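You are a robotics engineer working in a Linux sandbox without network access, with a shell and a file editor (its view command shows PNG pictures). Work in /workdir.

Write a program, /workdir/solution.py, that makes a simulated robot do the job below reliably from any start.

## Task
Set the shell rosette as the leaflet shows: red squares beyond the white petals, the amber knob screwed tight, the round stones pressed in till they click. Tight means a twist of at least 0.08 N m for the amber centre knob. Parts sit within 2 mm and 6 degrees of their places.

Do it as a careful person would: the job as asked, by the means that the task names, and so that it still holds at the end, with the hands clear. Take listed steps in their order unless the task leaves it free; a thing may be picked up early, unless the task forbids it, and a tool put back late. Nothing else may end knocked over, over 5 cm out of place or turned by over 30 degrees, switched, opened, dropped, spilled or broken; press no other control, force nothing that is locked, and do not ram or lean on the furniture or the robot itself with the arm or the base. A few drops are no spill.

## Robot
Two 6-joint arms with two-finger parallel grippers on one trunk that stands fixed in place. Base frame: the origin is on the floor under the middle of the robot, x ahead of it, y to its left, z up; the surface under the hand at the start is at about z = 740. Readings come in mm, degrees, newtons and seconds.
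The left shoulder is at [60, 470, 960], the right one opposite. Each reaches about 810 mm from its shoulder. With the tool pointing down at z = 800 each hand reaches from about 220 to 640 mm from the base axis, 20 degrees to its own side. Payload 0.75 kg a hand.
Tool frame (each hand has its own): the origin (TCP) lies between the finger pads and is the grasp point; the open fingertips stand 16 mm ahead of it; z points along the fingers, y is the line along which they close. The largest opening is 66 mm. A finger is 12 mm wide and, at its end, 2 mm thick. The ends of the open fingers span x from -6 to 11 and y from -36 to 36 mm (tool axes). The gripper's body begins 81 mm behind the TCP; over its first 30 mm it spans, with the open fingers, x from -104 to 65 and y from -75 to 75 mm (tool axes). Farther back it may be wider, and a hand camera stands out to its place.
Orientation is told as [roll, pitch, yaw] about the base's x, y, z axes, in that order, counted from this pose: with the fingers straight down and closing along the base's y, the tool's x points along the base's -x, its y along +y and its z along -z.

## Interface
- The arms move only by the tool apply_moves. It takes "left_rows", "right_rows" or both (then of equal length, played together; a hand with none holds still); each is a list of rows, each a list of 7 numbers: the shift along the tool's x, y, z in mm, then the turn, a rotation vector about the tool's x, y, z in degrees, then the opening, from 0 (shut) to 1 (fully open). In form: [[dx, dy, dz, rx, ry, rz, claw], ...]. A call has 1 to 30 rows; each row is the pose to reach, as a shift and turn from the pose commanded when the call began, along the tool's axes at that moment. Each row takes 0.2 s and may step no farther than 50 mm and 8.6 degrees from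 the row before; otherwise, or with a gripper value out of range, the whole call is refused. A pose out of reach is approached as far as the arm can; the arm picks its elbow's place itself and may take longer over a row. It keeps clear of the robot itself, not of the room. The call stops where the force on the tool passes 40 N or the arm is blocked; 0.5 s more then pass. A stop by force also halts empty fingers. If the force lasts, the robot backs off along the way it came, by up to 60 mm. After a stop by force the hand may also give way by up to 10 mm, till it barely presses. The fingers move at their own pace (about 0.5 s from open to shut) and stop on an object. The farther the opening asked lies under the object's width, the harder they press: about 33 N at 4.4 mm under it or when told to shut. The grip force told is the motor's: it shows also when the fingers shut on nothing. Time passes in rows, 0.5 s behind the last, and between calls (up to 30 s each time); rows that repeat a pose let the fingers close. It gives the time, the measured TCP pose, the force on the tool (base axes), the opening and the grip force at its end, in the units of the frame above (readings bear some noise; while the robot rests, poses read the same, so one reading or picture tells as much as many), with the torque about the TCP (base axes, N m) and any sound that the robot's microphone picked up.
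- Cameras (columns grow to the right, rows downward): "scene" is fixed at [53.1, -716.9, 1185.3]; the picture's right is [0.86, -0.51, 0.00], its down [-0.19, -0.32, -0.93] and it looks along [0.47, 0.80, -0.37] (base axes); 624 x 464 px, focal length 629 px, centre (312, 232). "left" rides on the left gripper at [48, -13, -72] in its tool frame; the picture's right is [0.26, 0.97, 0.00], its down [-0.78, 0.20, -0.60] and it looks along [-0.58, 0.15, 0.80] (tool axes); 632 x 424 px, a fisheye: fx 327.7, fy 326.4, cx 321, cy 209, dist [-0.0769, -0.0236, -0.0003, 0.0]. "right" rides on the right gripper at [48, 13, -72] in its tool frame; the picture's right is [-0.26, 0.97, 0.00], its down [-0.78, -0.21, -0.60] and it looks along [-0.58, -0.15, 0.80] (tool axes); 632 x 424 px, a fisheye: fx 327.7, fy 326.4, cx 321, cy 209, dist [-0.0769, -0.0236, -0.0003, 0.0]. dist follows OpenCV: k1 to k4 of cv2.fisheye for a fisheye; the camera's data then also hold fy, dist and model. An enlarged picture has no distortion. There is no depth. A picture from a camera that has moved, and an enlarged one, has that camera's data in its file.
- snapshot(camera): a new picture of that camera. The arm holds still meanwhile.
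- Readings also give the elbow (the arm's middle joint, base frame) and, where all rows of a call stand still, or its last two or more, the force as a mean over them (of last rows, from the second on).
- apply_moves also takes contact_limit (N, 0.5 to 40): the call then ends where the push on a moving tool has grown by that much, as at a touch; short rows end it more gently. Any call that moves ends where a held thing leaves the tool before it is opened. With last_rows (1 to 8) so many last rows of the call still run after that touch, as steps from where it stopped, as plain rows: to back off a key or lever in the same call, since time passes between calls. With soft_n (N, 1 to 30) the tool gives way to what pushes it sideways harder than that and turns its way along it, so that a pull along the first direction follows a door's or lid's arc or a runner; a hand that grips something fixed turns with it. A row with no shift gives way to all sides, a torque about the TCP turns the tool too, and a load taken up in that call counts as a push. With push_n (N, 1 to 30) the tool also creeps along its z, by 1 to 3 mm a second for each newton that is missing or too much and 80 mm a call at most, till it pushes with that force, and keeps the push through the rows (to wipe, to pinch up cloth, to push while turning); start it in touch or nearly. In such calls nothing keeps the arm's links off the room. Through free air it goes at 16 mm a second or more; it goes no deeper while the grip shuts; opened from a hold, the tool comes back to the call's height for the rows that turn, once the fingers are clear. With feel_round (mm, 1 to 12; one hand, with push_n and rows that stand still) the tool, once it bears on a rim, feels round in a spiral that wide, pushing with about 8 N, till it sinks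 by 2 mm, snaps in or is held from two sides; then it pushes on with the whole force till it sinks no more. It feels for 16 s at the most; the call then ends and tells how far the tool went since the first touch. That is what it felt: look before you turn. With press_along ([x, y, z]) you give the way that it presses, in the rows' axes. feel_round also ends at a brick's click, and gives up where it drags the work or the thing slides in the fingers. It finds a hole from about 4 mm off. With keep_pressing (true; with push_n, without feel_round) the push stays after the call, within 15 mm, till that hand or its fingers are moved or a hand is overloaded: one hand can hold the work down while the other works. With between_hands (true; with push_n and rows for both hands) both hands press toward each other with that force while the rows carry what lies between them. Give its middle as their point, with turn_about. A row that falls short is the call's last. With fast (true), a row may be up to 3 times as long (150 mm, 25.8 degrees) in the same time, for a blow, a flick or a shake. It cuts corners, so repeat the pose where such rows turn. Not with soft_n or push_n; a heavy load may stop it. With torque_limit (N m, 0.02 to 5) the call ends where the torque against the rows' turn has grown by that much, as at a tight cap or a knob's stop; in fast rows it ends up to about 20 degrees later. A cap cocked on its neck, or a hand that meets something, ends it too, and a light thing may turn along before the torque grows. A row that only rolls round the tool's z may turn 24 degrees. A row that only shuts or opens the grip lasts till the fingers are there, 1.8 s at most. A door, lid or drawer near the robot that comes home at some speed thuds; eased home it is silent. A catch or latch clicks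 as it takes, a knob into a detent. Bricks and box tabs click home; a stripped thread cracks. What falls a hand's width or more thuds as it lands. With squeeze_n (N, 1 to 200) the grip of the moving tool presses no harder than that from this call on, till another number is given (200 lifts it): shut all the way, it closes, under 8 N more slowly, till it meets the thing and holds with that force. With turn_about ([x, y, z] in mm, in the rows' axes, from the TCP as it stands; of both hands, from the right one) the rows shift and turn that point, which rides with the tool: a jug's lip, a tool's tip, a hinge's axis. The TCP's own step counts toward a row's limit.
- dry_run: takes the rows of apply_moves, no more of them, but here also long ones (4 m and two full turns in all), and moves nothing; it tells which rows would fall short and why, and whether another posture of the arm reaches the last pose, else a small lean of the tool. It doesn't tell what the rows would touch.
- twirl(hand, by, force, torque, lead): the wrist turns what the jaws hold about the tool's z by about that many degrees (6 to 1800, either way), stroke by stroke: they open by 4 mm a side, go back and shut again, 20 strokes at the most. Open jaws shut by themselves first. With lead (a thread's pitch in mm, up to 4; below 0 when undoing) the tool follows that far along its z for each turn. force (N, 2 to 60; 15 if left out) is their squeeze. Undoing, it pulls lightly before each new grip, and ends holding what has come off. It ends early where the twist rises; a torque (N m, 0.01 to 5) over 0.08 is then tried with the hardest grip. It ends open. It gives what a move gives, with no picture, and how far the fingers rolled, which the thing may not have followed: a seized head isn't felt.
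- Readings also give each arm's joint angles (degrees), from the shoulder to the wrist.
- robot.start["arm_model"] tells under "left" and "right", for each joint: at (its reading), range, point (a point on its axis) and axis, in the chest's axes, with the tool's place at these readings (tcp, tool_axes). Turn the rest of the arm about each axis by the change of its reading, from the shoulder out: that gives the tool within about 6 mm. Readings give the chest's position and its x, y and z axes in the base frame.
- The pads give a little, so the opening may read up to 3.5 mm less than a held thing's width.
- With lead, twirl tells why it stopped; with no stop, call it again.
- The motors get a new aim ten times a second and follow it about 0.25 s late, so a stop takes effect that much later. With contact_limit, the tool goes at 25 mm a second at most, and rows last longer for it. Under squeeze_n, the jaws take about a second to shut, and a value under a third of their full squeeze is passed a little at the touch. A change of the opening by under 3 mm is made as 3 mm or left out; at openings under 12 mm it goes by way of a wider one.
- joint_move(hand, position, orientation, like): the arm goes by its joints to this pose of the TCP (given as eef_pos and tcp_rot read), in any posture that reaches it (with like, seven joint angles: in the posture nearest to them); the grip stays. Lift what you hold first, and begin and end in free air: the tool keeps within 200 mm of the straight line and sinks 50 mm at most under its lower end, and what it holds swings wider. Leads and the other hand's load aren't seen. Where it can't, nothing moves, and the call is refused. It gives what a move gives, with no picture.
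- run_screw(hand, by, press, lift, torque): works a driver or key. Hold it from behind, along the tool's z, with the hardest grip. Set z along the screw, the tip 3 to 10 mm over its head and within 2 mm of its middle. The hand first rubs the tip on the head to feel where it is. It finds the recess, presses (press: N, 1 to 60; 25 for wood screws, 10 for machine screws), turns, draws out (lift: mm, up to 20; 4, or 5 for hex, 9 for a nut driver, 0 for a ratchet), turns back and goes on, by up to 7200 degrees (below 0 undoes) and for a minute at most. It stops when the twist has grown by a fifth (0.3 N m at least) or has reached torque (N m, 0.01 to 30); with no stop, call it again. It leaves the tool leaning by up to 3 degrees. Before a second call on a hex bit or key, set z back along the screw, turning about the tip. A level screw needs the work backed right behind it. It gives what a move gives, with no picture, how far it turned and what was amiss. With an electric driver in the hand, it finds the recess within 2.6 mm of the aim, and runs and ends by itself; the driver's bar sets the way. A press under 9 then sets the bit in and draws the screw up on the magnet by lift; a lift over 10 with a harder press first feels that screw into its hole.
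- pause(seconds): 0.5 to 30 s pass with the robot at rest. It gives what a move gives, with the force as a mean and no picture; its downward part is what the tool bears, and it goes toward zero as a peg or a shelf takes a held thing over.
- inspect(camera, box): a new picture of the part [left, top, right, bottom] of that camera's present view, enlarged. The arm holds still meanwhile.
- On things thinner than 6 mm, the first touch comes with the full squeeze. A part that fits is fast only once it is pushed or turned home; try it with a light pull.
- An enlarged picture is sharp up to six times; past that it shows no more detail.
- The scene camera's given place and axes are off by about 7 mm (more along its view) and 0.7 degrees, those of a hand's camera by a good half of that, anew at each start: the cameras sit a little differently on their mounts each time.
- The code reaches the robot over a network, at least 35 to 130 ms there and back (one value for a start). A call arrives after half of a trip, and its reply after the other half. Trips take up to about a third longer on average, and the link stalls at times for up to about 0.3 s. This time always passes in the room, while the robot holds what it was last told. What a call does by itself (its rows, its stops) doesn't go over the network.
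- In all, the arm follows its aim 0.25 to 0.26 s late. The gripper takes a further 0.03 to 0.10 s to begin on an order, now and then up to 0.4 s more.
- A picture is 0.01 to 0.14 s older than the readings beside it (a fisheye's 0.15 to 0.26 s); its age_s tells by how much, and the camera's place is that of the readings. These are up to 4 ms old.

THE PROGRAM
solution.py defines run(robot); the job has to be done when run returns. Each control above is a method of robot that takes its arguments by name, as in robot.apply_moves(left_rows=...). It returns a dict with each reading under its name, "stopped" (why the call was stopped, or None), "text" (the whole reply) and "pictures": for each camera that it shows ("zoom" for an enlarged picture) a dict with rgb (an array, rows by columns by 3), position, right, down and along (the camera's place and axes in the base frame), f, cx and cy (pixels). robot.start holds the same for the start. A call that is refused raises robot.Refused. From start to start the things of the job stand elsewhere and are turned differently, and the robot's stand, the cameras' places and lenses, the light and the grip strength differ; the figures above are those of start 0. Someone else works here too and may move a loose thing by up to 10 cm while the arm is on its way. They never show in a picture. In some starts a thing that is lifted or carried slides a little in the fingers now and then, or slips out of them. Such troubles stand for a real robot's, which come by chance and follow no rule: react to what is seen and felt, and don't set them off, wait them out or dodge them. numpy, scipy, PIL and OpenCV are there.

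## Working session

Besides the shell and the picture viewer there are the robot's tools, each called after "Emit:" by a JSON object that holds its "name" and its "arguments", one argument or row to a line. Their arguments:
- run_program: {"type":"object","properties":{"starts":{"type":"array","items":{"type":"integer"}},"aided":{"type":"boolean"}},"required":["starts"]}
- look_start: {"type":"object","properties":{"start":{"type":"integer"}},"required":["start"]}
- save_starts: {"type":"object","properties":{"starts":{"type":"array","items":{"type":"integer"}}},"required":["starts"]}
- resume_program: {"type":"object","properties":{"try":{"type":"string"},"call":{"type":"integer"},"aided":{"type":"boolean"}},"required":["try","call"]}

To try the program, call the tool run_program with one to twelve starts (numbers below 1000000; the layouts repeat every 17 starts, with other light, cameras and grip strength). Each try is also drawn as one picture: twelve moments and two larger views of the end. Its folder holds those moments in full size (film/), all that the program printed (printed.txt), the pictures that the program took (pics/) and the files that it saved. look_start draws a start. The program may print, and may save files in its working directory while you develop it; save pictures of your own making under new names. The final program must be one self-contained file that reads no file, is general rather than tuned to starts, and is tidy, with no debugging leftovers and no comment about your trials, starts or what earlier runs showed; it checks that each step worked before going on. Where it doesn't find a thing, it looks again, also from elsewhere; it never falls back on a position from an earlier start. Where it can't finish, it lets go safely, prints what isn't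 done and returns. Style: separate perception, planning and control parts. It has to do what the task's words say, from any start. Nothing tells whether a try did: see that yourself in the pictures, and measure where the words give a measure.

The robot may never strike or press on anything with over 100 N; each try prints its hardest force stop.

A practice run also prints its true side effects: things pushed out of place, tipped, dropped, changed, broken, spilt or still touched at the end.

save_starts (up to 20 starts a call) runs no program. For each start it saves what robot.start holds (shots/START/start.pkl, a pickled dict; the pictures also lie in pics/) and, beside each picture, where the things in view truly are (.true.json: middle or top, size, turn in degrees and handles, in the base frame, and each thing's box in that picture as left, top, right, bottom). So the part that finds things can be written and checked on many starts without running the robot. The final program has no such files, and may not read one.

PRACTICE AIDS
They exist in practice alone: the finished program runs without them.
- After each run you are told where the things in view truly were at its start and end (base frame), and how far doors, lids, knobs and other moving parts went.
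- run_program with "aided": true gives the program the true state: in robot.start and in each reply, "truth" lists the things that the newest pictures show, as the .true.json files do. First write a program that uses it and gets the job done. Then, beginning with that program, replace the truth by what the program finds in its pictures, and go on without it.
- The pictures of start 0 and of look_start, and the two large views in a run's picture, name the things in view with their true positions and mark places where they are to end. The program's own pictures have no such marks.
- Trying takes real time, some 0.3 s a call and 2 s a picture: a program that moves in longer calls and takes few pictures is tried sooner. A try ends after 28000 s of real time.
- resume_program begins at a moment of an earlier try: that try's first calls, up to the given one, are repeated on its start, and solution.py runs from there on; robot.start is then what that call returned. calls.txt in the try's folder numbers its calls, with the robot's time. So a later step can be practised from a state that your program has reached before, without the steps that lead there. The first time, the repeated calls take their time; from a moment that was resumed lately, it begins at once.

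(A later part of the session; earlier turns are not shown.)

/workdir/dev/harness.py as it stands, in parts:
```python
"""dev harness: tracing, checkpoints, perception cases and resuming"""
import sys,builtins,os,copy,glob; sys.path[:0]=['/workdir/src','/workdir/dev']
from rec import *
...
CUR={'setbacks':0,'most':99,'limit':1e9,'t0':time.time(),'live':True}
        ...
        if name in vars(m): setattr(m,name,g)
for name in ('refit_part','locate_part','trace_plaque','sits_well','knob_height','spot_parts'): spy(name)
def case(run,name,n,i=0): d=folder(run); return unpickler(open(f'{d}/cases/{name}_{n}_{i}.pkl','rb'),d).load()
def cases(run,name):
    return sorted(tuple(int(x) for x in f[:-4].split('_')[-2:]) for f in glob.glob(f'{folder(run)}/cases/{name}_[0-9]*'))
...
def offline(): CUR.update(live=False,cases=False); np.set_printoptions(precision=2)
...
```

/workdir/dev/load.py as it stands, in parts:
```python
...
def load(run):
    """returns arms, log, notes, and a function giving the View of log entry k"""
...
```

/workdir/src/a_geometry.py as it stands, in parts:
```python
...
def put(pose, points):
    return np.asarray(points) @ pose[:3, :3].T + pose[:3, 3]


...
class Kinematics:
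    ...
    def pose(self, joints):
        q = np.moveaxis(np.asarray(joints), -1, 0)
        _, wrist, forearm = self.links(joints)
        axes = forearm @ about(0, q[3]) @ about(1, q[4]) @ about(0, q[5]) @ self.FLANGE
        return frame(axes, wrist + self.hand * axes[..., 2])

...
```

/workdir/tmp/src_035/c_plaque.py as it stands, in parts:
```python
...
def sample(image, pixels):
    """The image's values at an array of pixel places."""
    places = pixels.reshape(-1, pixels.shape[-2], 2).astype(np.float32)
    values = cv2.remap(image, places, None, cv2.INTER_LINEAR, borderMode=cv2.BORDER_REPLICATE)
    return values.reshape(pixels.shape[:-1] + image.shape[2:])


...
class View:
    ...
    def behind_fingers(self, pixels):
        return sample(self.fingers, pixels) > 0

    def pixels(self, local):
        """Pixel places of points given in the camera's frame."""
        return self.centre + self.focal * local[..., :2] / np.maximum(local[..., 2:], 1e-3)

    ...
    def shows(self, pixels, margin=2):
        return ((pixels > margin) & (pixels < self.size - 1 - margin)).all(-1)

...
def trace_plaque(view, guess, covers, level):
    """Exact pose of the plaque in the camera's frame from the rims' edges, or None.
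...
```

Emit:
{"name": "run_program", "arguments": {
  "starts": [34,35,36,37,38,39,40,41,42,43,44,45]
}}

```text
start 34: the program ran to its end; ended at 1840 s after 920 calls; force stops 0; side effects: none; picture: runs/035_start34/film.png
truly, at the start (base frame, mm): round plaque middle [480.0, 35.0, 764.0], turned -91.0 degrees; white shell petal middle [447.0, 304.0, 757.0], turned 28.0 degrees; red square stone middle [499.0, -203.0, 757.0], turned 156.0 degrees; pink shell petal middle [375.0, 183.0, 757.0], turned 178.0 degrees; blue square stone middle [390.0, -97.0, 757.0], turned -70.0 degrees; white shell petal middle [358.0, 278.0, 757.0], turned -176.0 degrees; red square stone middle [383.0, -266.0, 757.0], turned -121.0 degrees; pink shell petal middle [551.0, 190.0, 757.0], turned -59.0 degrees; blue square stone middle [553.0, -134.0, 757.0], turned -77.0 degrees; white shell petal middle [581.0, 249.0, 757.0], turned 47.0 degrees; red square stone middle [516.0, -313.0, 747.0], turned -7.0 degrees; pink shell petal middle [435.0, 211.0, 757.0], turned -24.0 degrees; blue square stone middle [462.0, -116.0, 757.0], turned 70.0 degrees; teal round stone middle [324.0, 237.0, 757.0], turned -94.0 degrees; teal round stone middle [321.0, 150.0, 757.0], turned -91.0 degrees; teal round stone middle [289.0, 108.0, 757.0], turned 10.0 degrees
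truly, at the end (base frame, mm): round plaque middle [482.0, 36.0, 764.0], turned -92.0 degrees; white shell petal middle [524.0, 34.0, 777.0], turned -2.0 degrees; red square stone middle [438.0, -33.0, 777.0], turned 103.0 degrees; pink shell petal middle [439.0, 38.0, 777.0], turned 178.0 degrees; blue square stone middle [400.0, 38.0, 777.0], turned -47.0 degrees; white shell petal middle [459.0, 0.0, 777.0], turned -122.0 degrees; red square stone middle [443.0, 108.0, 777.0], turned -17.0 degrees; pink shell petal middle [502.0, -2.0, 777.0], turned -63.0 degrees; blue square stone middle [520.0, -37.0, 777.0], turned -17.0 degrees; white shell petal middle [462.0, 73.0, 777.0], turned 118.0 degrees; red square stone middle [564.0, 33.0, 777.0], turned 43.0 degrees; pink shell petal middle [504.0, 72.0, 777.0], turned 58.0 degrees; blue square stone middle [525.0, 106.0, 777.0], turned -167.0 degrees; teal round stone middle [415.0, 0.0, 778.0], turned -111.0 degrees; teal round stone middle [417.0, 76.0, 777.0], turned -90.0 degrees; teal round stone middle [484.0, 112.0, 777.0], turned 14.0 degrees
Setback: the blue square doesn't lie as it was seen.
Setback: the blue square isn't where it was seen.
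Setback: the blue square can't be set as it is held.
The rosette is set.

start 35: the program ran to its end; ended at 1809 s after 932 calls; force stops 0; side effects: none; picture: runs/035_start35/film.png
truly, at the start (base frame, mm): round plaque middle [530.0, -23.0, 764.0], turned -90.0 degrees; white shell petal middle [515.0, 232.0, 757.0], turned 5.0 degrees; red square stone middle [505.0, -245.0, 757.0], turned 140.0 degrees; pink shell petal middle [455.0, 139.0, 757.0], turned -115.0 degrees; blue square stone middle [468.0, -226.0, 757.0], turned 101.0 degrees; white shell petal middle [440.0, 232.0, 757.0], turned 10.0 degrees; red square stone middle [435.0, -360.0, 747.0], turned 162.0 degrees; pink shell petal middle [621.0, 124.0, 757.0], turned -30.0 degrees; blue square stone middle [584.0, -181.0, 757.0], turned 90.0 degrees; white shell petal middle [594.0, 205.0, 757.0], turned -29.0 degrees; red square stone middle [614.0, -296.0, 757.0], turned 45.0 degrees; pink shell petal middle [515.0, 157.0, 757.0], turned 175.0 degrees; blue square stone middle [510.0, -203.0, 757.0], turned -91.0 degrees; teal round stone middle [393.0, 104.0, 757.0], turned 167.0 degrees; teal round stone middle [300.0, 66.0, 747.0], turned -107.0 degrees; teal round stone middle [314.0, 23.0, 750.0], turned 87.0 degrees
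truly, at the end (base frame, mm): round plaque middle [526.0, -17.0, 764.0], turned -83.0 degrees; white shell petal middle [568.0, -11.0, 777.0], turned 7.0 degrees; red square stone middle [494.0, -92.0, 777.0], turned 112.0 degrees; pink shell petal middle [542.0, 23.0, 777.0], turned 67.0 degrees; blue square stone middle [575.0, -83.0, 777.0], turned 172.0 degrees; white shell petal middle [500.0, 17.0, 777.0], turned 127.0 degrees; red square stone middle [476.0, 48.0, 777.0], turned 172.0 degrees; pink shell petal middle [552.0, -51.0, 777.0], turned -53.0 degrees; blue square stone middle [445.0, -27.0, 777.0], turned 143.0 degrees; white shell petal middle [509.0, -56.0, 777.0], turned -113.0 degrees; red square stone middle [607.0, -7.0, 777.0], turned 52.0 degrees; pink shell petal middle [484.0, -22.0, 777.0], turned -173.0 degrees; blue square stone middle [557.0, 59.0, 777.0], turned -68.0 degrees; teal round stone middle [517.0, 58.0, 777.0], turned -173.0 degrees; teal round stone middle [596.0, -46.0, 777.0], turned -116.0 degrees; teal round stone middle [586.0, 29.0, 777.0], turned -83.0 degrees
The rosette is set.

start 36: the program ran to its end; ended at 1851 s after 964 calls; force stops 0; side effects: none; picture: runs/035_start36/film.png
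truly, at the start (base frame, mm): round plaque middle [556.0, -1.0, 764.0], turned -96.0 degrees; white shell petal middle [514.0, 261.0, 757.0], turned 43.0 degrees; red square stone middle [530.0, -224.0, 757.0], turned -68.0 degrees; pink shell petal middle [443.0, 192.0, 757.0], turned 26.0 degrees; blue square stone middle [459.0, -204.0, 757.0], turned -87.0 degrees; white shell petal middle [410.0, 271.0, 757.0], turned 69.0 degrees; red square stone middle [406.0, -276.0, 757.0], turned 113.0 degrees; pink shell petal middle [610.0, 243.0, 757.0], turned 163.0 degrees; blue square stone middle [568.0, -179.0, 757.0], turned -44.0 degrees; white shell petal middle [609.0, 326.0, 757.0], turned 86.0 degrees; red square stone middle [587.0, -275.0, 757.0], turned 87.0 degrees; pink shell petal middle [515.0, 207.0, 757.0], turned 175.0 degrees; blue square stone middle [505.0, -183.0, 757.0], turned 34.0 degrees; teal round stone middle [386.0, 184.0, 757.0], turned -163.0 degrees; teal round stone middle [312.0, 152.0, 750.0], turned 97.0 degrees; teal round stone middle [387.0, 135.0, 757.0], turned 63.0 degrees
truly, at the end (base frame, mm): round plaque middle [554.0, -3.0, 764.0], turned -97.0 degrees; white shell petal middle [536.0, 36.0, 777.0], turned 113.0 degrees; red square stone middle [505.0, -69.0, 777.0], turned -82.0 degrees; pink shell petal middle [570.0, -43.0, 777.0], turned -67.0 degrees; blue square stone middle [473.0, 6.0, 777.0], turned -52.0 degrees; white shell petal middle [528.0, -38.0, 777.0], turned -127.0 degrees; red square stone middle [521.0, 72.0, 777.0], turned 158.0 degrees; pink shell petal middle [579.0, 31.0, 777.0], turned 53.0 degrees; blue square stone middle [585.0, -79.0, 777.0], turned -22.0 degrees; white shell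 petal middle [596.0, -9.0, 777.0], turned -8.0 degrees; red square stone middle [635.0, -14.0, 777.0], turned 128.0 degrees; pink shell petal middle [511.0, 2.0, 777.0], turned 173.0 degrees; blue square stone middle [602.0, 62.0, 777.0], turned -82.0 degrees; teal round stone middle [563.0, 72.0, 777.0], turned -146.0 degrees; teal round stone middle [484.0, -33.0, 777.0], turned 124.0 degrees; teal round stone middle [614.0, -49.0, 777.0], turned -7.0 degrees
Setback: the amber knob isn't where it was seen.
Setback: the blue square doesn't go in.
The rosette is set.

start 37: the program ran to its end; ended at 1945 s after 1004 calls; force stops 0; side effects: none; picture: runs/035_start37/film.png
truly, at the start (base frame, mm): round plaque middle [556.0, 55.0, 764.0], turned 179.0 degrees; white shell petal middle [477.0, 358.0, 757.0], turned 13.0 degrees; red square stone middle [484.0, -204.0, 757.0], turned -130.0 degrees; pink shell petal middle [417.0, 272.0, 757.0], turned 171.0 degrees; blue square stone middle [404.0, -96.0, 757.0], turned 124.0 degrees; white shell petal middle [439.0, 312.0, 757.0], turned 9.0 degrees; red square stone middle [419.0, -246.0, 757.0], turned -125.0 degrees; pink shell petal middle [591.0, 277.0, 757.0], turned 96.0 degrees; blue square stone middle [600.0, -100.0, 757.0], turned -160.0 degrees; white shell petal middle [564.0, 370.0, 756.0], turned 112.0 degrees; red square stone middle [531.0, -245.0, 757.0], turned -14.0 degrees; pink shell petal middle [524.0, 262.0, 757.0], turned 168.0 degrees; blue square stone middle [451.0, -113.0, 757.0], turned 178.0 degrees; teal round stone middle [355.0, 168.0, 757.0], turned 179.0 degrees; teal round stone middle [332.0, 115.0, 757.0], turned 166.0 degrees; teal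 round stone middle [388.0, 95.0, 757.0], turned 133.0 degrees
truly, at the end (base frame, mm): round plaque middle [555.0, 51.0, 764.0], turned 178.0 degrees; white shell petal middle [556.0, 94.0, 777.0], turned 89.0 degrees; red square stone middle [483.0, 12.0, 777.0], turned -107.0 degrees; pink shell petal middle [592.0, 71.0, 777.0], turned 29.0 degrees; blue square stone middle [485.0, 94.0, 777.0], turned -166.0 degrees; white shell petal middle [517.0, 31.0, 777.0], turned -151.0 degrees; red square stone middle [624.0, 8.0, 777.0], turned -167.0 degrees; pink shell petal middle [554.0, 8.0, 777.0], turned -92.0 degrees; blue square stone middle [626.0, 90.0, 777.0], turned -107.0 degrees; white shell petal middle [591.0, 29.0, 777.0], turned -31.0 degrees; red square stone middle [556.0, 133.0, 777.0], turned 43.0 degrees; pink shell petal middle [518.0, 73.0, 777.0], turned 148.0 degrees; blue square stone middle [552.0, -31.0, 777.0], turned 133.0 degrees; teal round stone middle [479.0, 53.0, 777.0], turned 176.0 degrees; teal round stone middle [594.0, 116.0, 777.0], turned -171.0 degrees; teal round stone middle [518.0, 118.0, 777.0], turned -97.0 degrees
Setback: the teal round stone doesn't go home.
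Setback: the teal round stone doesn't go home.
Setback: the teal round stone doesn't go home.
The rosette is set.

start 38: the program ran to its end; ended at 1666 s after 831 calls; force stops 0; side effects: none; picture: runs/035_start38/film.png
truly, at the start (base frame, mm): round plaque middle [483.0, 21.0, 764.0], turned -17.0 degrees; white shell petal middle [467.0, 342.0, 757.0], turned 103.0 degrees; red square stone middle [421.0, -241.0, 757.0], turned -74.0 degrees; pink shell petal middle [403.0, 218.0, 757.0], turned -12.0 degrees; blue square stone middle [368.0, -164.0, 757.0], turned 39.0 degrees; white shell petal middle [406.0, 293.0, 757.0], turned 8.0 degrees; red square stone middle [348.0, -202.0, 757.0], turned 118.0 degrees; pink shell petal middle [575.0, 249.0, 757.0], turned 94.0 degrees; blue square stone middle [489.0, -159.0, 757.0], turned 177.0 degrees; white shell petal middle [555.0, 317.0, 757.0], turned -132.0 degrees; red square stone middle [559.0, -258.0, 757.0], turned -31.0 degrees; pink shell petal middle [471.0, 196.0, 757.0], turned 176.0 degrees; blue square stone middle [427.0, -153.0, 757.0], turned 55.0 degrees; teal round stone middle [330.0, 245.0, 757.0], turned -6.0 degrees; teal round stone middle [304.0, 170.0, 757.0], turned -119.0 degrees; teal round stone middle [314.0, 113.0, 757.0], turned -51.0 degrees
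truly, at the end (base frame, mm): round plaque middle [485.0, 20.0, 764.0], turned -18.0 degrees; white shell petal middle [472.0, -21.0, 777.0], turned -108.0 degrees; red square stone middle [429.0, 80.0, 777.0], turned -3.0 degrees; pink shell petal middle [498.0, 60.0, 777.0], turned 73.0 degrees; blue square stone middle [540.0, -41.0, 777.0], turned 87.0 degrees; white shell petal middle [456.0, 51.0, 777.0], turned 133.0 degrees; red square stone middle [460.0, -58.0, 777.0], turned 117.0 degrees; pink shell petal middle [514.0, -12.0, 777.0], turned -48.0 degrees; blue square stone middle [405.0, 2.0, 777.0], turned -123.0 degrees; white shell petal middle [527.0, 29.0, 777.0], turned 12.0 degrees; red square stone middle [565.0, 37.0, 777.0], turned -33.0 degrees; pink shell petal middle [443.0, 11.0, 777.0], turned -168.0 degrees; blue square stone middle [509.0, 98.0, 777.0], turned 117.0 degrees; teal round stone middle [541.0, 71.0, 777.0], turned 9.0 degrees; teal round stone middle [429.0, -31.0, 777.0], turned -114.0 degrees; teal round stone middle [469.0, 94.0, 777.0], turned -46.0 degrees
Setback: the white petal slipped from the fingers.
Setback: the white petal slipped from the fingers.
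Setback: the teal round stone doesn't lie as it was seen.
The rosette is set.

start 39: the program ran to its end; ended at 1913 s after 1012 calls; force stops 0; side effects: none; picture: runs/035_start39/film.png
truly, at the start (base frame, mm): round plaque middle [480.0, 127.0, 764.0], turned -90.0 degrees; white shell petal middle [455.0, 376.0, 757.0], turned 55.0 degrees; red square stone middle [519.0, -145.0, 757.0], turned 8.0 degrees; pink shell petal middle [359.0, 319.0, 757.0], turned -100.0 degrees; blue square stone middle [440.0, -74.0, 757.0], turned 56.0 degrees; white shell petal middle [360.0, 390.0, 757.0], turned 144.0 degrees; red square stone middle [399.0, -170.0, 757.0], turned -31.0 degrees; pink shell petal middle [552.0, 335.0, 757.0], turned -144.0 degrees; blue square stone middle [556.0, -65.0, 757.0], turned -150.0 degrees; white shell petal middle [613.0, 355.0, 747.0], turned 88.0 degrees; red square stone middle [555.0, -175.0, 757.0], turned 123.0 degrees; pink shell petal middle [465.0, 307.0, 757.0], turned 175.0 degrees; blue square stone middle [460.0, -26.0, 757.0], turned -28.0 degrees; teal round stone middle [265.0, 299.0, 747.0], turned 27.0 degrees; teal round stone middle [267.0, 217.0, 747.0], turned 124.0 degrees; teal round stone middle [269.0, 171.0, 752.0], turned 177.0 degrees
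truly, at the end (base frame, mm): round plaque middle [479.0, 125.0, 764.0], turned -88.0 degrees; white shell petal middle [460.0, 87.0, 777.0], turned -117.0 degrees; red square stone middle [435.0, 194.0, 777.0], turned 78.0 degrees; pink shell petal middle [499.0, 163.0, 777.0], turned 62.0 degrees; blue square stone middle [397.0, 121.0, 777.0], turned 48.0 degrees; white shell petal middle [456.0, 161.0, 777.0], turned 122.0 degrees; red square stone middle [441.0, 52.0, 777.0], turned -73.0 degrees; pink shell petal middle [502.0, 89.0, 777.0], turned -57.0 degrees; blue square stone middle [523.0, 56.0, 777.0], turned -103.0 degrees; white shell petal middle [522.0, 127.0, 777.0], turned 2.0 degrees; red square stone middle [561.0, 128.0, 777.0], turned 137.0 degrees; pink shell petal middle [437.0, 123.0, 777.0], turned -178.0 degrees; blue square stone middle [517.0, 197.0, 777.0], turned 17.0 degrees; teal round stone middle [482.0, 49.0, 777.0], turned 103.0 degrees; teal round stone middle [412.0, 160.0, 777.0], turned 85.0 degrees; teal round stone middle [415.0, 84.0, 777.0], turned -161.0 degrees
Setback: the amber knob doesn't lie as it was seen.
Setback: the amber knob isn't where it was seen.
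Setback: the white petal doesn't sit in its setting.
Setback: the white petal doesn't sit in its setting.
Setback: the blue square doesn't go in.
The rosette is set.

start 40: the program ran to its end; ended at 1750 s after 937 calls; force stops 0; side effects: none; picture: runs/035_start40/film.png
truly, at the start (base frame, mm): round plaque middle [480.0, 127.0, 764.0], turned -90.0 degrees; white shell petal middle [465.0, 382.0, 757.0], turned 5.0 degrees; red square stone middle [494.0, -122.0, 757.0], turned -157.0 degrees; pink shell petal middle [390.0, 307.0, 757.0], turned -10.0 degrees; blue square stone middle [390.0, -53.0, 757.0], turned -105.0 degrees; white shell petal middle [386.0, 413.0, 757.0], turned 152.0 degrees; red square stone middle [439.0, -197.0, 747.0], turned -4.0 degrees; pink shell petal middle [576.0, 311.0, 757.0], turned -104.0 degrees; blue square stone middle [513.0, -75.0, 757.0], turned -36.0 degrees; white shell petal middle [586.0, 364.0, 757.0], turned -3.0 degrees; red square stone middle [521.0, -169.0, 757.0], turned -44.0 degrees; pink shell petal middle [465.0, 307.0, 757.0], turned 175.0 degrees; blue square stone middle [467.0, -74.0, 757.0], turned 53.0 degrees; teal round stone middle [336.0, 296.0, 757.0], turned 73.0 degrees; teal round stone middle [282.0, 256.0, 757.0], turned -113.0 degrees; teal round stone middle [263.0, 166.0, 750.0], turned -90.0 degrees
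truly, at the end (base frame, mm): round plaque middle [484.0, 134.0, 764.0], turned -91.0 degrees; white shell petal middle [462.0, 97.0, 777.0], turned -122.0 degrees; red square stone middle [441.0, 64.0, 777.0], turned -167.0 degrees; pink shell petal middle [507.0, 170.0, 777.0], turned 59.0 degrees; blue square stone middle [527.0, 203.0, 777.0], turned 14.0 degrees; white shell petal middle [464.0, 171.0, 777.0], turned 119.0 degrees; red square stone middle [445.0, 205.0, 777.0], turned -17.0 degrees; pink shell petal middle [505.0, 96.0, 777.0], turned -61.0 degrees; blue square stone middle [523.0, 61.0, 777.0], turned 74.0 degrees; white shell petal middle [527.0, 132.0, 777.0], turned -1.0 degrees; red square stone middle [566.0, 131.0, 777.0], turned -46.0 degrees; pink shell petal middle [442.0, 135.0, 777.0], turned 179.0 degrees; blue square stone middle [402.0, 135.0, 777.0], turned 44.0 degrees; teal round stone middle [420.0, 173.0, 777.0], turned 63.0 degrees; teal round stone middle [418.0, 97.0, 777.0], turned -117.0 degrees; teal round stone middle [549.0, 94.0, 777.0], turned -38.0 degrees
The rosette is set.

start 41: the program ran to its end; ended at 1790 s after 947 calls; force stops 0; side effects: none; picture: runs/035_start41/film.png
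truly, at the start (base frame, mm): round plaque middle [537.0, 49.0, 764.0], turned -87.0 degrees; white shell petal middle [488.0, 292.0, 757.0], turned 67.0 degrees; red square stone middle [488.0, -203.0, 757.0], turned -33.0 degrees; pink shell petal middle [421.0, 183.0, 757.0], turned -121.0 degrees; blue square stone middle [426.0, -158.0, 757.0], turned -58.0 degrees; white shell petal middle [429.0, 324.0, 757.0], turned 175.0 degrees; red square stone middle [453.0, -264.0, 757.0], turned 74.0 degrees; pink shell petal middle [633.0, 211.0, 757.0], turned -69.0 degrees; blue square stone middle [618.0, -172.0, 757.0], turned -59.0 degrees; white shell petal middle [618.0, 347.0, 757.0], turned -122.0 degrees; red square stone middle [617.0, -253.0, 757.0], turned 80.0 degrees; pink shell petal middle [512.0, 190.0, 757.0], turned 163.0 degrees; blue square stone middle [564.0, -171.0, 757.0], turned 20.0 degrees; teal round stone middle [369.0, 140.0, 757.0], turned -135.0 degrees; teal round stone middle [320.0, 112.0, 747.0], turned 93.0 degrees; teal round stone middle [374.0, 96.0, 757.0], turned -87.0 degrees
truly, at the end (base frame, mm): round plaque middle [539.0, 49.0, 764.0], turned -93.0 degrees; white shell petal middle [520.0, 87.0, 777.0], turned 117.0 degrees; red square stone middle [494.0, -19.0, 777.0], turned -78.0 degrees; pink shell petal middle [562.0, 84.0, 777.0], turned 57.0 degrees; blue square stone middle [584.0, 117.0, 777.0], turned 102.0 degrees; white shell petal middle [515.0, 13.0, 777.0], turned -124.0 degrees; red square stone middle [502.0, 122.0, 777.0], turned 162.0 degrees; pink shell petal middle [558.0, 10.0, 777.0], turned -63.0 degrees; blue square stone middle [575.0, -25.0, 777.0], turned -18.0 degrees; white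 shell petal middle [582.0, 46.0, 777.0], turned -3.0 degrees; red square stone middle [621.0, 44.0, 777.0], turned 132.0 degrees; pink shell petal middle [496.0, 51.0, 777.0], turned 177.0 degrees; blue square stone middle [457.0, 53.0, 777.0], turned 42.0 degrees; teal round stone middle [476.0, 91.0, 777.0], turned -167.0 degrees; teal round stone middle [607.0, 83.0, 777.0], turned 57.0 degrees; teal round stone middle [471.0, 15.0, 777.0], turned -148.0 degrees
Setback: the blue square can't be set as it is held.
Setback: the blue square can't be set as it is held.
Setback: the blue square can't be set as it is held.
The rosette is set.

start 42: the program ran to its end; ended at 1731 s after 907 calls; force stops 0; side effects: none; picture: runs/035_start42/film.png
truly, at the start (base frame, mm): round plaque middle [526.0, 67.0, 764.0], turned -85.0 degrees; white shell petal middle [482.0, 367.0, 757.0], turned -73.0 degrees; red square stone middle [567.0, -198.0, 757.0], turned 70.0 degrees; pink shell petal middle [420.0, 238.0, 757.0], turned -5.0 degrees; blue square stone middle [419.0, -157.0, 757.0], turned 109.0 degrees; white shell petal middle [363.0, 296.0, 757.0], turned -172.0 degrees; red square stone middle [478.0, -170.0, 757.0], turned 7.0 degrees; pink shell petal middle [641.0, 249.0, 751.0], turned 97.0 degrees; blue square stone middle [610.0, -86.0, 757.0], turned 149.0 degrees; white shell petal middle [543.0, 409.0, 747.0], turned 0.0 degrees; red square stone middle [610.0, -201.0, 757.0], turned 133.0 degrees; pink shell petal middle [491.0, 267.0, 757.0], turned 6.0 degrees; blue square stone middle [523.0, -114.0, 757.0], turned -86.0 degrees; teal round stone middle [331.0, 240.0, 757.0], turned 78.0 degrees; teal round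 stone middle [322.0, 192.0, 757.0], turned -2.0 degrees; teal round stone middle [362.0, 108.0, 757.0], turned -85.0 degrees
truly, at the end (base frame, mm): round plaque middle [527.0, 68.0, 764.0], turned -87.0 degrees; white shell petal middle [508.0, 30.0, 777.0], turned -116.0 degrees; red square stone middle [481.0, 136.0, 777.0], turned 78.0 degrees; pink shell petal middle [484.0, 66.0, 777.0], turned -177.0 degrees; blue square stone middle [571.0, -1.0, 777.0], turned 78.0 degrees; white shell petal middle [503.0, 104.0, 777.0], turned 123.0 degrees; red square stone middle [490.0, -5.0, 777.0], turned 18.0 degrees; pink shell petal middle [550.0, 32.0, 777.0], turned -56.0 degrees; blue square stone middle [563.0, 141.0, 777.0], turned 108.0 degrees; white shell petal middle [569.0, 70.0, 777.0], turned 3.0 degrees; red square stone middle [608.0, 72.0, 777.0], turned 138.0 degrees; pink shell petal middle [545.0, 106.0, 777.0], turned 63.0 degrees; blue square stone middle [445.0, 63.0, 777.0], turned 138.0 degrees; teal round stone middle [531.0, -8.0, 777.0], turned 5.0 degrees; teal round stone middle [463.0, 26.0, 777.0], turned -13.0 degrees; teal round stone middle [522.0, 144.0, 777.0], turned -119.0 degrees
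The rosette is set.

start 43: the program ran to its end; ended at 1966 s after 981 calls; force stops 0; side effects: none; picture: runs/035_start43/film.png
truly, at the start (base frame, mm): round plaque middle [487.0, 22.0, 764.0], turned -89.0 degrees; white shell petal middle [414.0, 357.0, 747.0], turned 15.0 degrees; red square stone middle [507.0, -184.0, 757.0], turned 124.0 degrees; pink shell petal middle [395.0, 200.0, 757.0], turned -9.0 degrees; blue square stone middle [365.0, -114.0, 757.0], turned 50.0 degrees; white shell petal middle [357.0, 260.0, 757.0], turned 31.0 degrees; red square stone middle [387.0, -167.0, 757.0], turned 172.0 degrees; pink shell petal middle [545.0, 202.0, 757.0], turned -1.0 degrees; blue square stone middle [567.0, -124.0, 757.0], turned 35.0 degrees; white shell petal middle [578.0, 269.0, 757.0], turned 124.0 degrees; red square stone middle [571.0, -260.0, 757.0], turned 164.0 degrees; pink shell petal middle [468.0, 183.0, 757.0], turned 142.0 degrees; blue square stone middle [504.0, -137.0, 757.0], turned 127.0 degrees; teal round stone middle [287.0, 172.0, 757.0], turned 143.0 degrees; teal round stone middle [320.0, 98.0, 757.0], turned 83.0 degrees; teal round stone middle [277.0, 35.0, 752.0], turned 31.0 degrees
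truly, at the end (base frame, mm): round plaque middle [486.0, 20.0, 764.0], turned -92.0 degrees; white shell petal middle [529.0, 19.0, 777.0], turned -1.0 degrees; red square stone middle [447.0, 92.0, 777.0], turned 163.0 degrees; pink shell petal middle [508.0, 57.0, 777.0], turned 58.0 degrees; blue square stone middle [529.0, 90.0, 777.0], turned -167.0 degrees; white shell petal middle [465.0, 58.0, 777.0], turned 119.0 degrees; red square stone middle [443.0, -50.0, 777.0], turned 103.0 degrees; pink shell petal middle [506.0, -18.0, 777.0], turned -62.0 degrees; blue square stone middle [525.0, -52.0, 777.0], turned 73.0 degrees; white shell petal middle [464.0, -16.0, 777.0], turned -121.0 degrees; red square stone middle [568.0, 17.0, 777.0], turned -137.0 degrees; pink shell petal middle [443.0, 22.0, 777.0], turned 178.0 degrees; blue square stone middle [405.0, 22.0, 777.0], turned 133.0 degrees; teal round stone middle [419.0, -16.0, 777.0], turned 136.0 degrees; teal round stone middle [488.0, 96.0, 777.0], turned 56.0 degrees; teal round stone middle [551.0, -20.0, 777.0], turned 168.0 degrees
Setback: the white petal doesn't lie as it was seen.
Setback: the blue square can't be set as it is held.
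Setback: the blue square can't be set as it is held.
The rosette is set.

start 44: the program ran to its end; ended at 1542 s after 798 calls; force stops 0; side effects: none; picture: runs/035_start44/film.png
truly, at the start (base frame, mm): round plaque middle [480.0, 77.0, 764.0], turned -90.0 degrees; white shell petal middle [455.0, 327.0, 757.0], turned -37.0 degrees; red square stone middle [476.0, -230.0, 757.0], turned -25.0 degrees; pink shell petal middle [394.0, 236.0, 757.0], turned -80.0 degrees; blue square stone middle [358.0, -97.0, 757.0], turned -94.0 degrees; white shell petal middle [389.0, 371.0, 757.0], turned 155.0 degrees; red square stone middle [414.0, -192.0, 757.0], turned -58.0 degrees; pink shell petal middle [558.0, 293.0, 757.0], turned -171.0 degrees; blue square stone middle [572.0, -62.0, 757.0], turned 45.0 degrees; white shell petal middle [531.0, 369.0, 757.0], turned -70.0 degrees; red square stone middle [583.0, -159.0, 757.0], turned 142.0 degrees; pink shell petal middle [465.0, 257.0, 757.0], turned 175.0 degrees; blue square stone middle [438.0, -61.0, 757.0], turned -65.0 degrees; teal round stone middle [326.0, 280.0, 757.0], turned 99.0 degrees; teal round stone middle [266.0, 192.0, 747.0], turned -17.0 degrees; teal round stone middle [286.0, 123.0, 757.0], turned 176.0 degrees
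truly, at the end (base frame, mm): round plaque middle [475.0, 74.0, 764.0], turned -92.0 degrees; white shell petal middle [452.0, 38.0, 777.0], turned -123.0 degrees; red square stone middle [437.0, 146.0, 777.0], turned -17.0 degrees; pink shell petal middle [497.0, 110.0, 777.0], turned 58.0 degrees; blue square stone middle [518.0, 142.0, 777.0], turned 13.0 degrees; white shell petal middle [454.0, 112.0, 777.0], turned 117.0 degrees; red square stone middle [430.0, 5.0, 777.0], turned -78.0 degrees; pink shell petal middle [494.0, 36.0, 777.0], turned -62.0 degrees; blue square stone middle [512.0, 1.0, 777.0], turned 73.0 degrees; white shell petal middle [517.0, 72.0, 777.0], turned -3.0 degrees; red square stone middle [556.0, 70.0, 777.0], turned 133.0 degrees; pink shell petal middle [432.0, 75.0, 777.0], turned 177.0 degrees; blue square stone middle [393.0, 77.0, 777.0], turned -47.0 degrees; teal round stone middle [407.0, 39.0, 777.0], turned 90.0 degrees; teal round stone middle [471.0, -2.0, 777.0], turned -66.0 degrees; teal round stone middle [478.0, 150.0, 777.0], turned -164.0 degrees
The rosette is set.

start 45: the program ran to its end; ended at 1678 s after 861 calls; force stops 0; side effects: none; picture: runs/035_start45/film.png
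truly, at the start (base frame, mm): round plaque middle [491.0, 80.0, 764.0], turned -6.0 degrees; white shell petal middle [424.0, 439.0, 755.0], turned 77.0 degrees; red square stone middle [438.0, -168.0, 757.0], turned 95.0 degrees; pink shell petal middle [381.0, 276.0, 757.0], turned -138.0 degrees; blue square stone middle [382.0, -57.0, 757.0], turned -106.0 degrees; white shell petal middle [382.0, 350.0, 757.0], turned 24.0 degrees; red square stone middle [368.0, -172.0, 757.0], turned 109.0 degrees; pink shell petal middle [512.0, 298.0, 757.0], turned -74.0 degrees; blue square stone middle [522.0, -61.0, 757.0], turned -78.0 degrees; white shell petal middle [483.0, 410.0, 757.0], turned 4.0 degrees; red square stone middle [556.0, -133.0, 757.0], turned -30.0 degrees; pink shell petal middle [461.0, 273.0, 757.0], turned -76.0 degrees; blue square stone middle [411.0, -103.0, 757.0], turned 58.0 degrees; teal round stone middle [321.0, 294.0, 757.0], turned -91.0 degrees; teal round stone middle [284.0, 240.0, 757.0], turned 73.0 degrees; teal round stone middle [318.0, 180.0, 757.0], turned -91.0 degrees
truly, at the end (base frame, mm): round plaque middle [496.0, 81.0, 764.0], turned -6.0 degrees; white shell petal middle [535.0, 98.0, 777.0], turned 24.0 degrees; red square stone middle [429.0, 129.0, 777.0], turned -171.0 degrees; pink shell petal middle [500.0, 124.0, 777.0], turned 84.0 degrees; blue square stone middle [561.0, 32.0, 777.0], turned -171.0 degrees; white shell petal middle [461.0, 107.0, 777.0], turned 144.0 degrees; red square stone middle [486.0, 0.0, 777.0], turned 129.0 degrees; pink shell petal middle [530.0, 56.0, 777.0], turned -37.0 degrees; blue square stone middle [421.0, 48.0, 777.0], turned -21.0 degrees; white shell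 petal middle [491.0, 39.0, 777.0], turned -96.0 degrees; red square stone middle [570.0, 114.0, 777.0], turned -21.0 degrees; pink shell petal middle [457.0, 64.0, 777.0], turned -157.0 degrees; blue square stone middle [504.0, 163.0, 777.0], turned -141.0 degrees; teal round stone middle [451.0, 20.0, 777.0], turned -113.0 degrees; teal round stone middle [526.0, 12.0, 777.0], turned -67.0 degrees; teal round stone middle [541.0, 143.0, 777.0], turned -106.0 degrees
Setback: the teal round stone isn't where it was seen.
The rosette is set.
```

```bash
cd /workdir; cat > dev/ends.py <<'EOF'
"""the last picture of the whole rosette in each try of a run"""
import sys,glob,json,cv2,numpy as np
ims=[]
for d in sorted(glob.glob(f'/workdir/runs/{sys.argv[1]}_*'),key=lambda d:int(d.split('start')[1])):
    fs=sorted(glob.glob(d+'/pics/*_zoom.png'),key=lambda f:int(f.split('/')[-1].split('_')[0]))
    for f in fs[::-1]:
        j=json.load(open(f[:-4]+'.json'))
        if j['position'][2]>905: break
    im=cv2.imread(f); im=np.clip(im*(110/np.median(im[...,1]))**0.6,0,255).astype(np.uint8); im=cv2.resize(im,(480,480),interpolation=cv2.INTER_AREA)
    cv2.putText(im,d.split('_')[-1]+' '+f.split('/')[-1][:4]+f' of {fs[-1].split("/")[-1][:4]}',(5,20),0,0.6,(0,255,255),2); ims.append(im)
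while len(ims)%4: ims.append(0*ims[0])
cv2.imwrite('/workdir/tmp/a.png',np.vstack([np.hstack(ims[i:i+4]) for i in range(0,len(ims),4)]))
EOF
cat runs/035_start34/pics/$(ls runs/035_start34/pics | grep zoom.json | tail -1); python3 dev/ends.py 035
```

```text
{"position": [416.0, 94.3, 942.3], "right": [0.8179, -0.5694, 0.0831], "down": [-0.5529, -0.7376, 0.3875], "along": [-0.1593, -0.3629, -0.9181], "f": 704.0, "cx": 335.4, "cy": 573.0, "age_s": 0.198}
```

View /workdir/tmp/a.png

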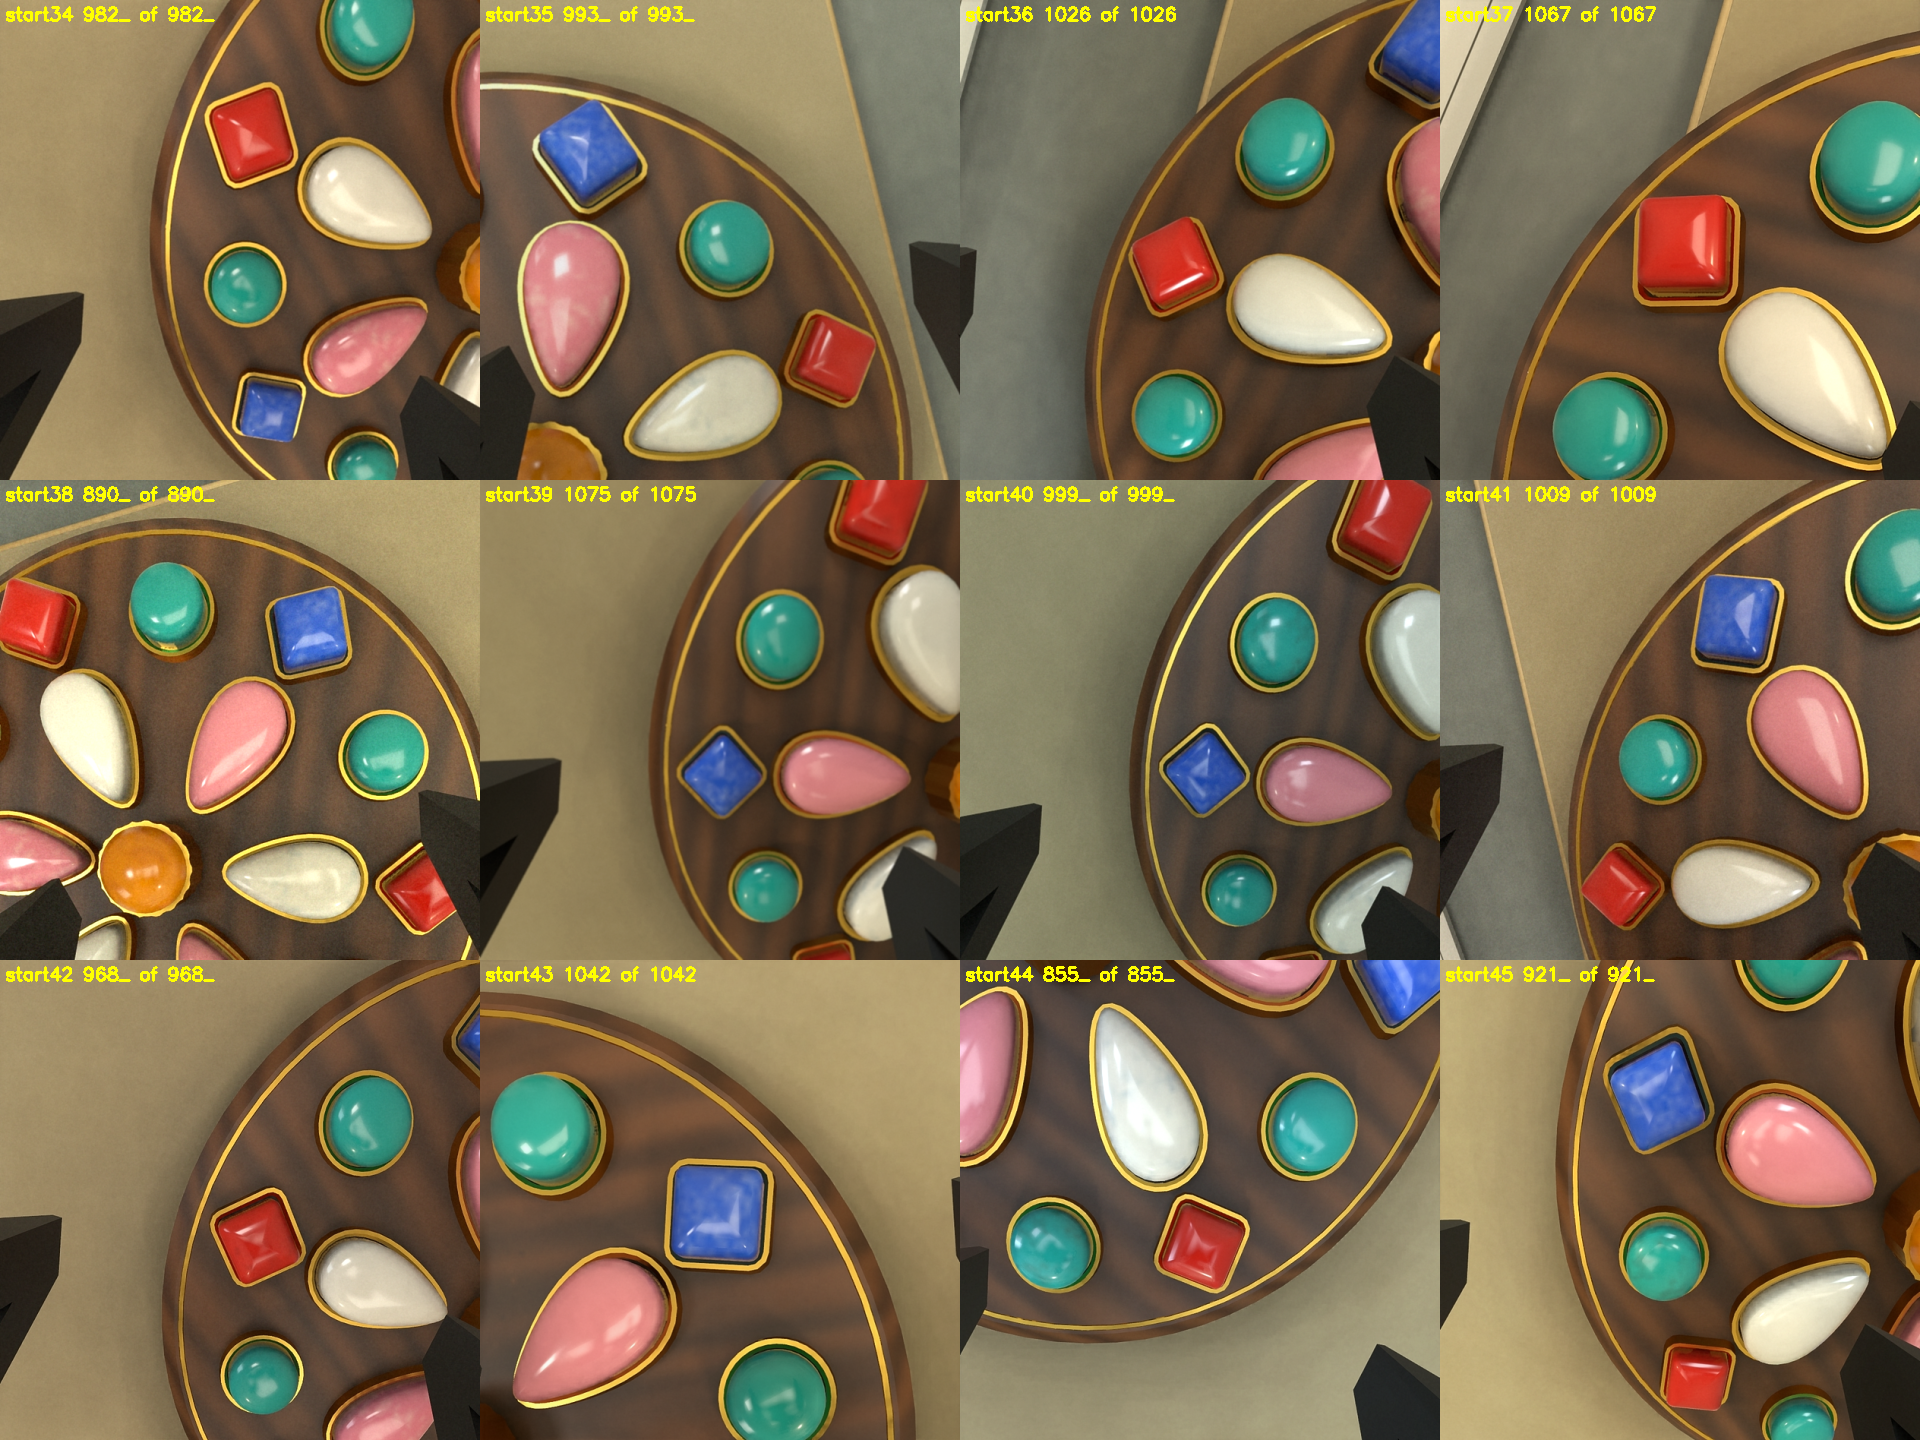

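```bash
cd /workdir; cat > dev/ends.py <<'EOF'
"""the last picture of the whole rosette in each try of a run"""
import sys,glob,json,cv2,numpy as np
ims=[]
for d in sorted(glob.glob(f'/workdir/runs/{sys.argv[1]}_*'),key=lambda d:int(d.split('start')[1])):
    fs=sorted(glob.glob(d+'/pics/*_zoom.png'),key=lambda f:int(f.split('/')[-1].split('_')[0]))
    for f in fs[::-1]:
        j=json.load(open(f[:-4]+'.json'))
        if 632/j['f']*(j['position'][2]-775)/-j['along'][2]>200 and j['position'][2]>915: break
    im=cv2.imread(f); im=np.clip(im*(110/np.median(im[...,1]))**0.6,0,255).astype(np.uint8); im=cv2.resize(im,(420,420),interpolation=cv2.INTER_AREA)
    cv2.putText(im,d.split('_')[-1]+' '+f.split('/')[-1][:4]+f' of {fs[-1].split("/")[-1][:4]}',(5,20),0,0.6,(0,255,255),2); ims.append(im)
while len(ims)%4: ims.append(0*ims[0])
cv2.imwrite('/workdir/tmp/a.png',np.vstack([np.hstack(ims[i:i+4]) for i in range(0,len(ims),4)]))
EOF
python3 dev/ends.py 035; cat > /tmp/q.py <<'EOF'
import sys; sys.path[:0]=['/workdir/dev']
from harness import *
globals().update({k:v for k,v in M.items() if not k.startswith('__')})
offline(); CUR['quiet']=1; ims=[]
for run in ('029_start17','029_start20'):
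    acc=[]
    for n,i in cases(run,'trace_plaque'):
        if n>85 or i: continue
        (v,guess,covers,level),_=case(run,'trace_plaque',n); l=trace_plaque(v,guess,covers,level)
        if l is None: continue
        P=v.pose@l; x,y=np.meshgrid(np.linspace(112,-112,800),np.linspace(112,-112,800),indexing='ij')
        px=v.pixels(put(l,np.stack([x,y,0*x-5],-1))); c=sample(v.rgb,px); c[~v.shows(px)|v.behind_fingers(px)]=np.nan; acc.append(c)
    ims.append(np.clip(2*np.nan_to_num(np.nanmedian(acc,0)),0,255)[...,::-1].astype(np.uint8))
cv2.imwrite('tmp/b.png',np.hstack(ims))
EOF
python3 /tmp/q.py
```

```text
(no output)
```

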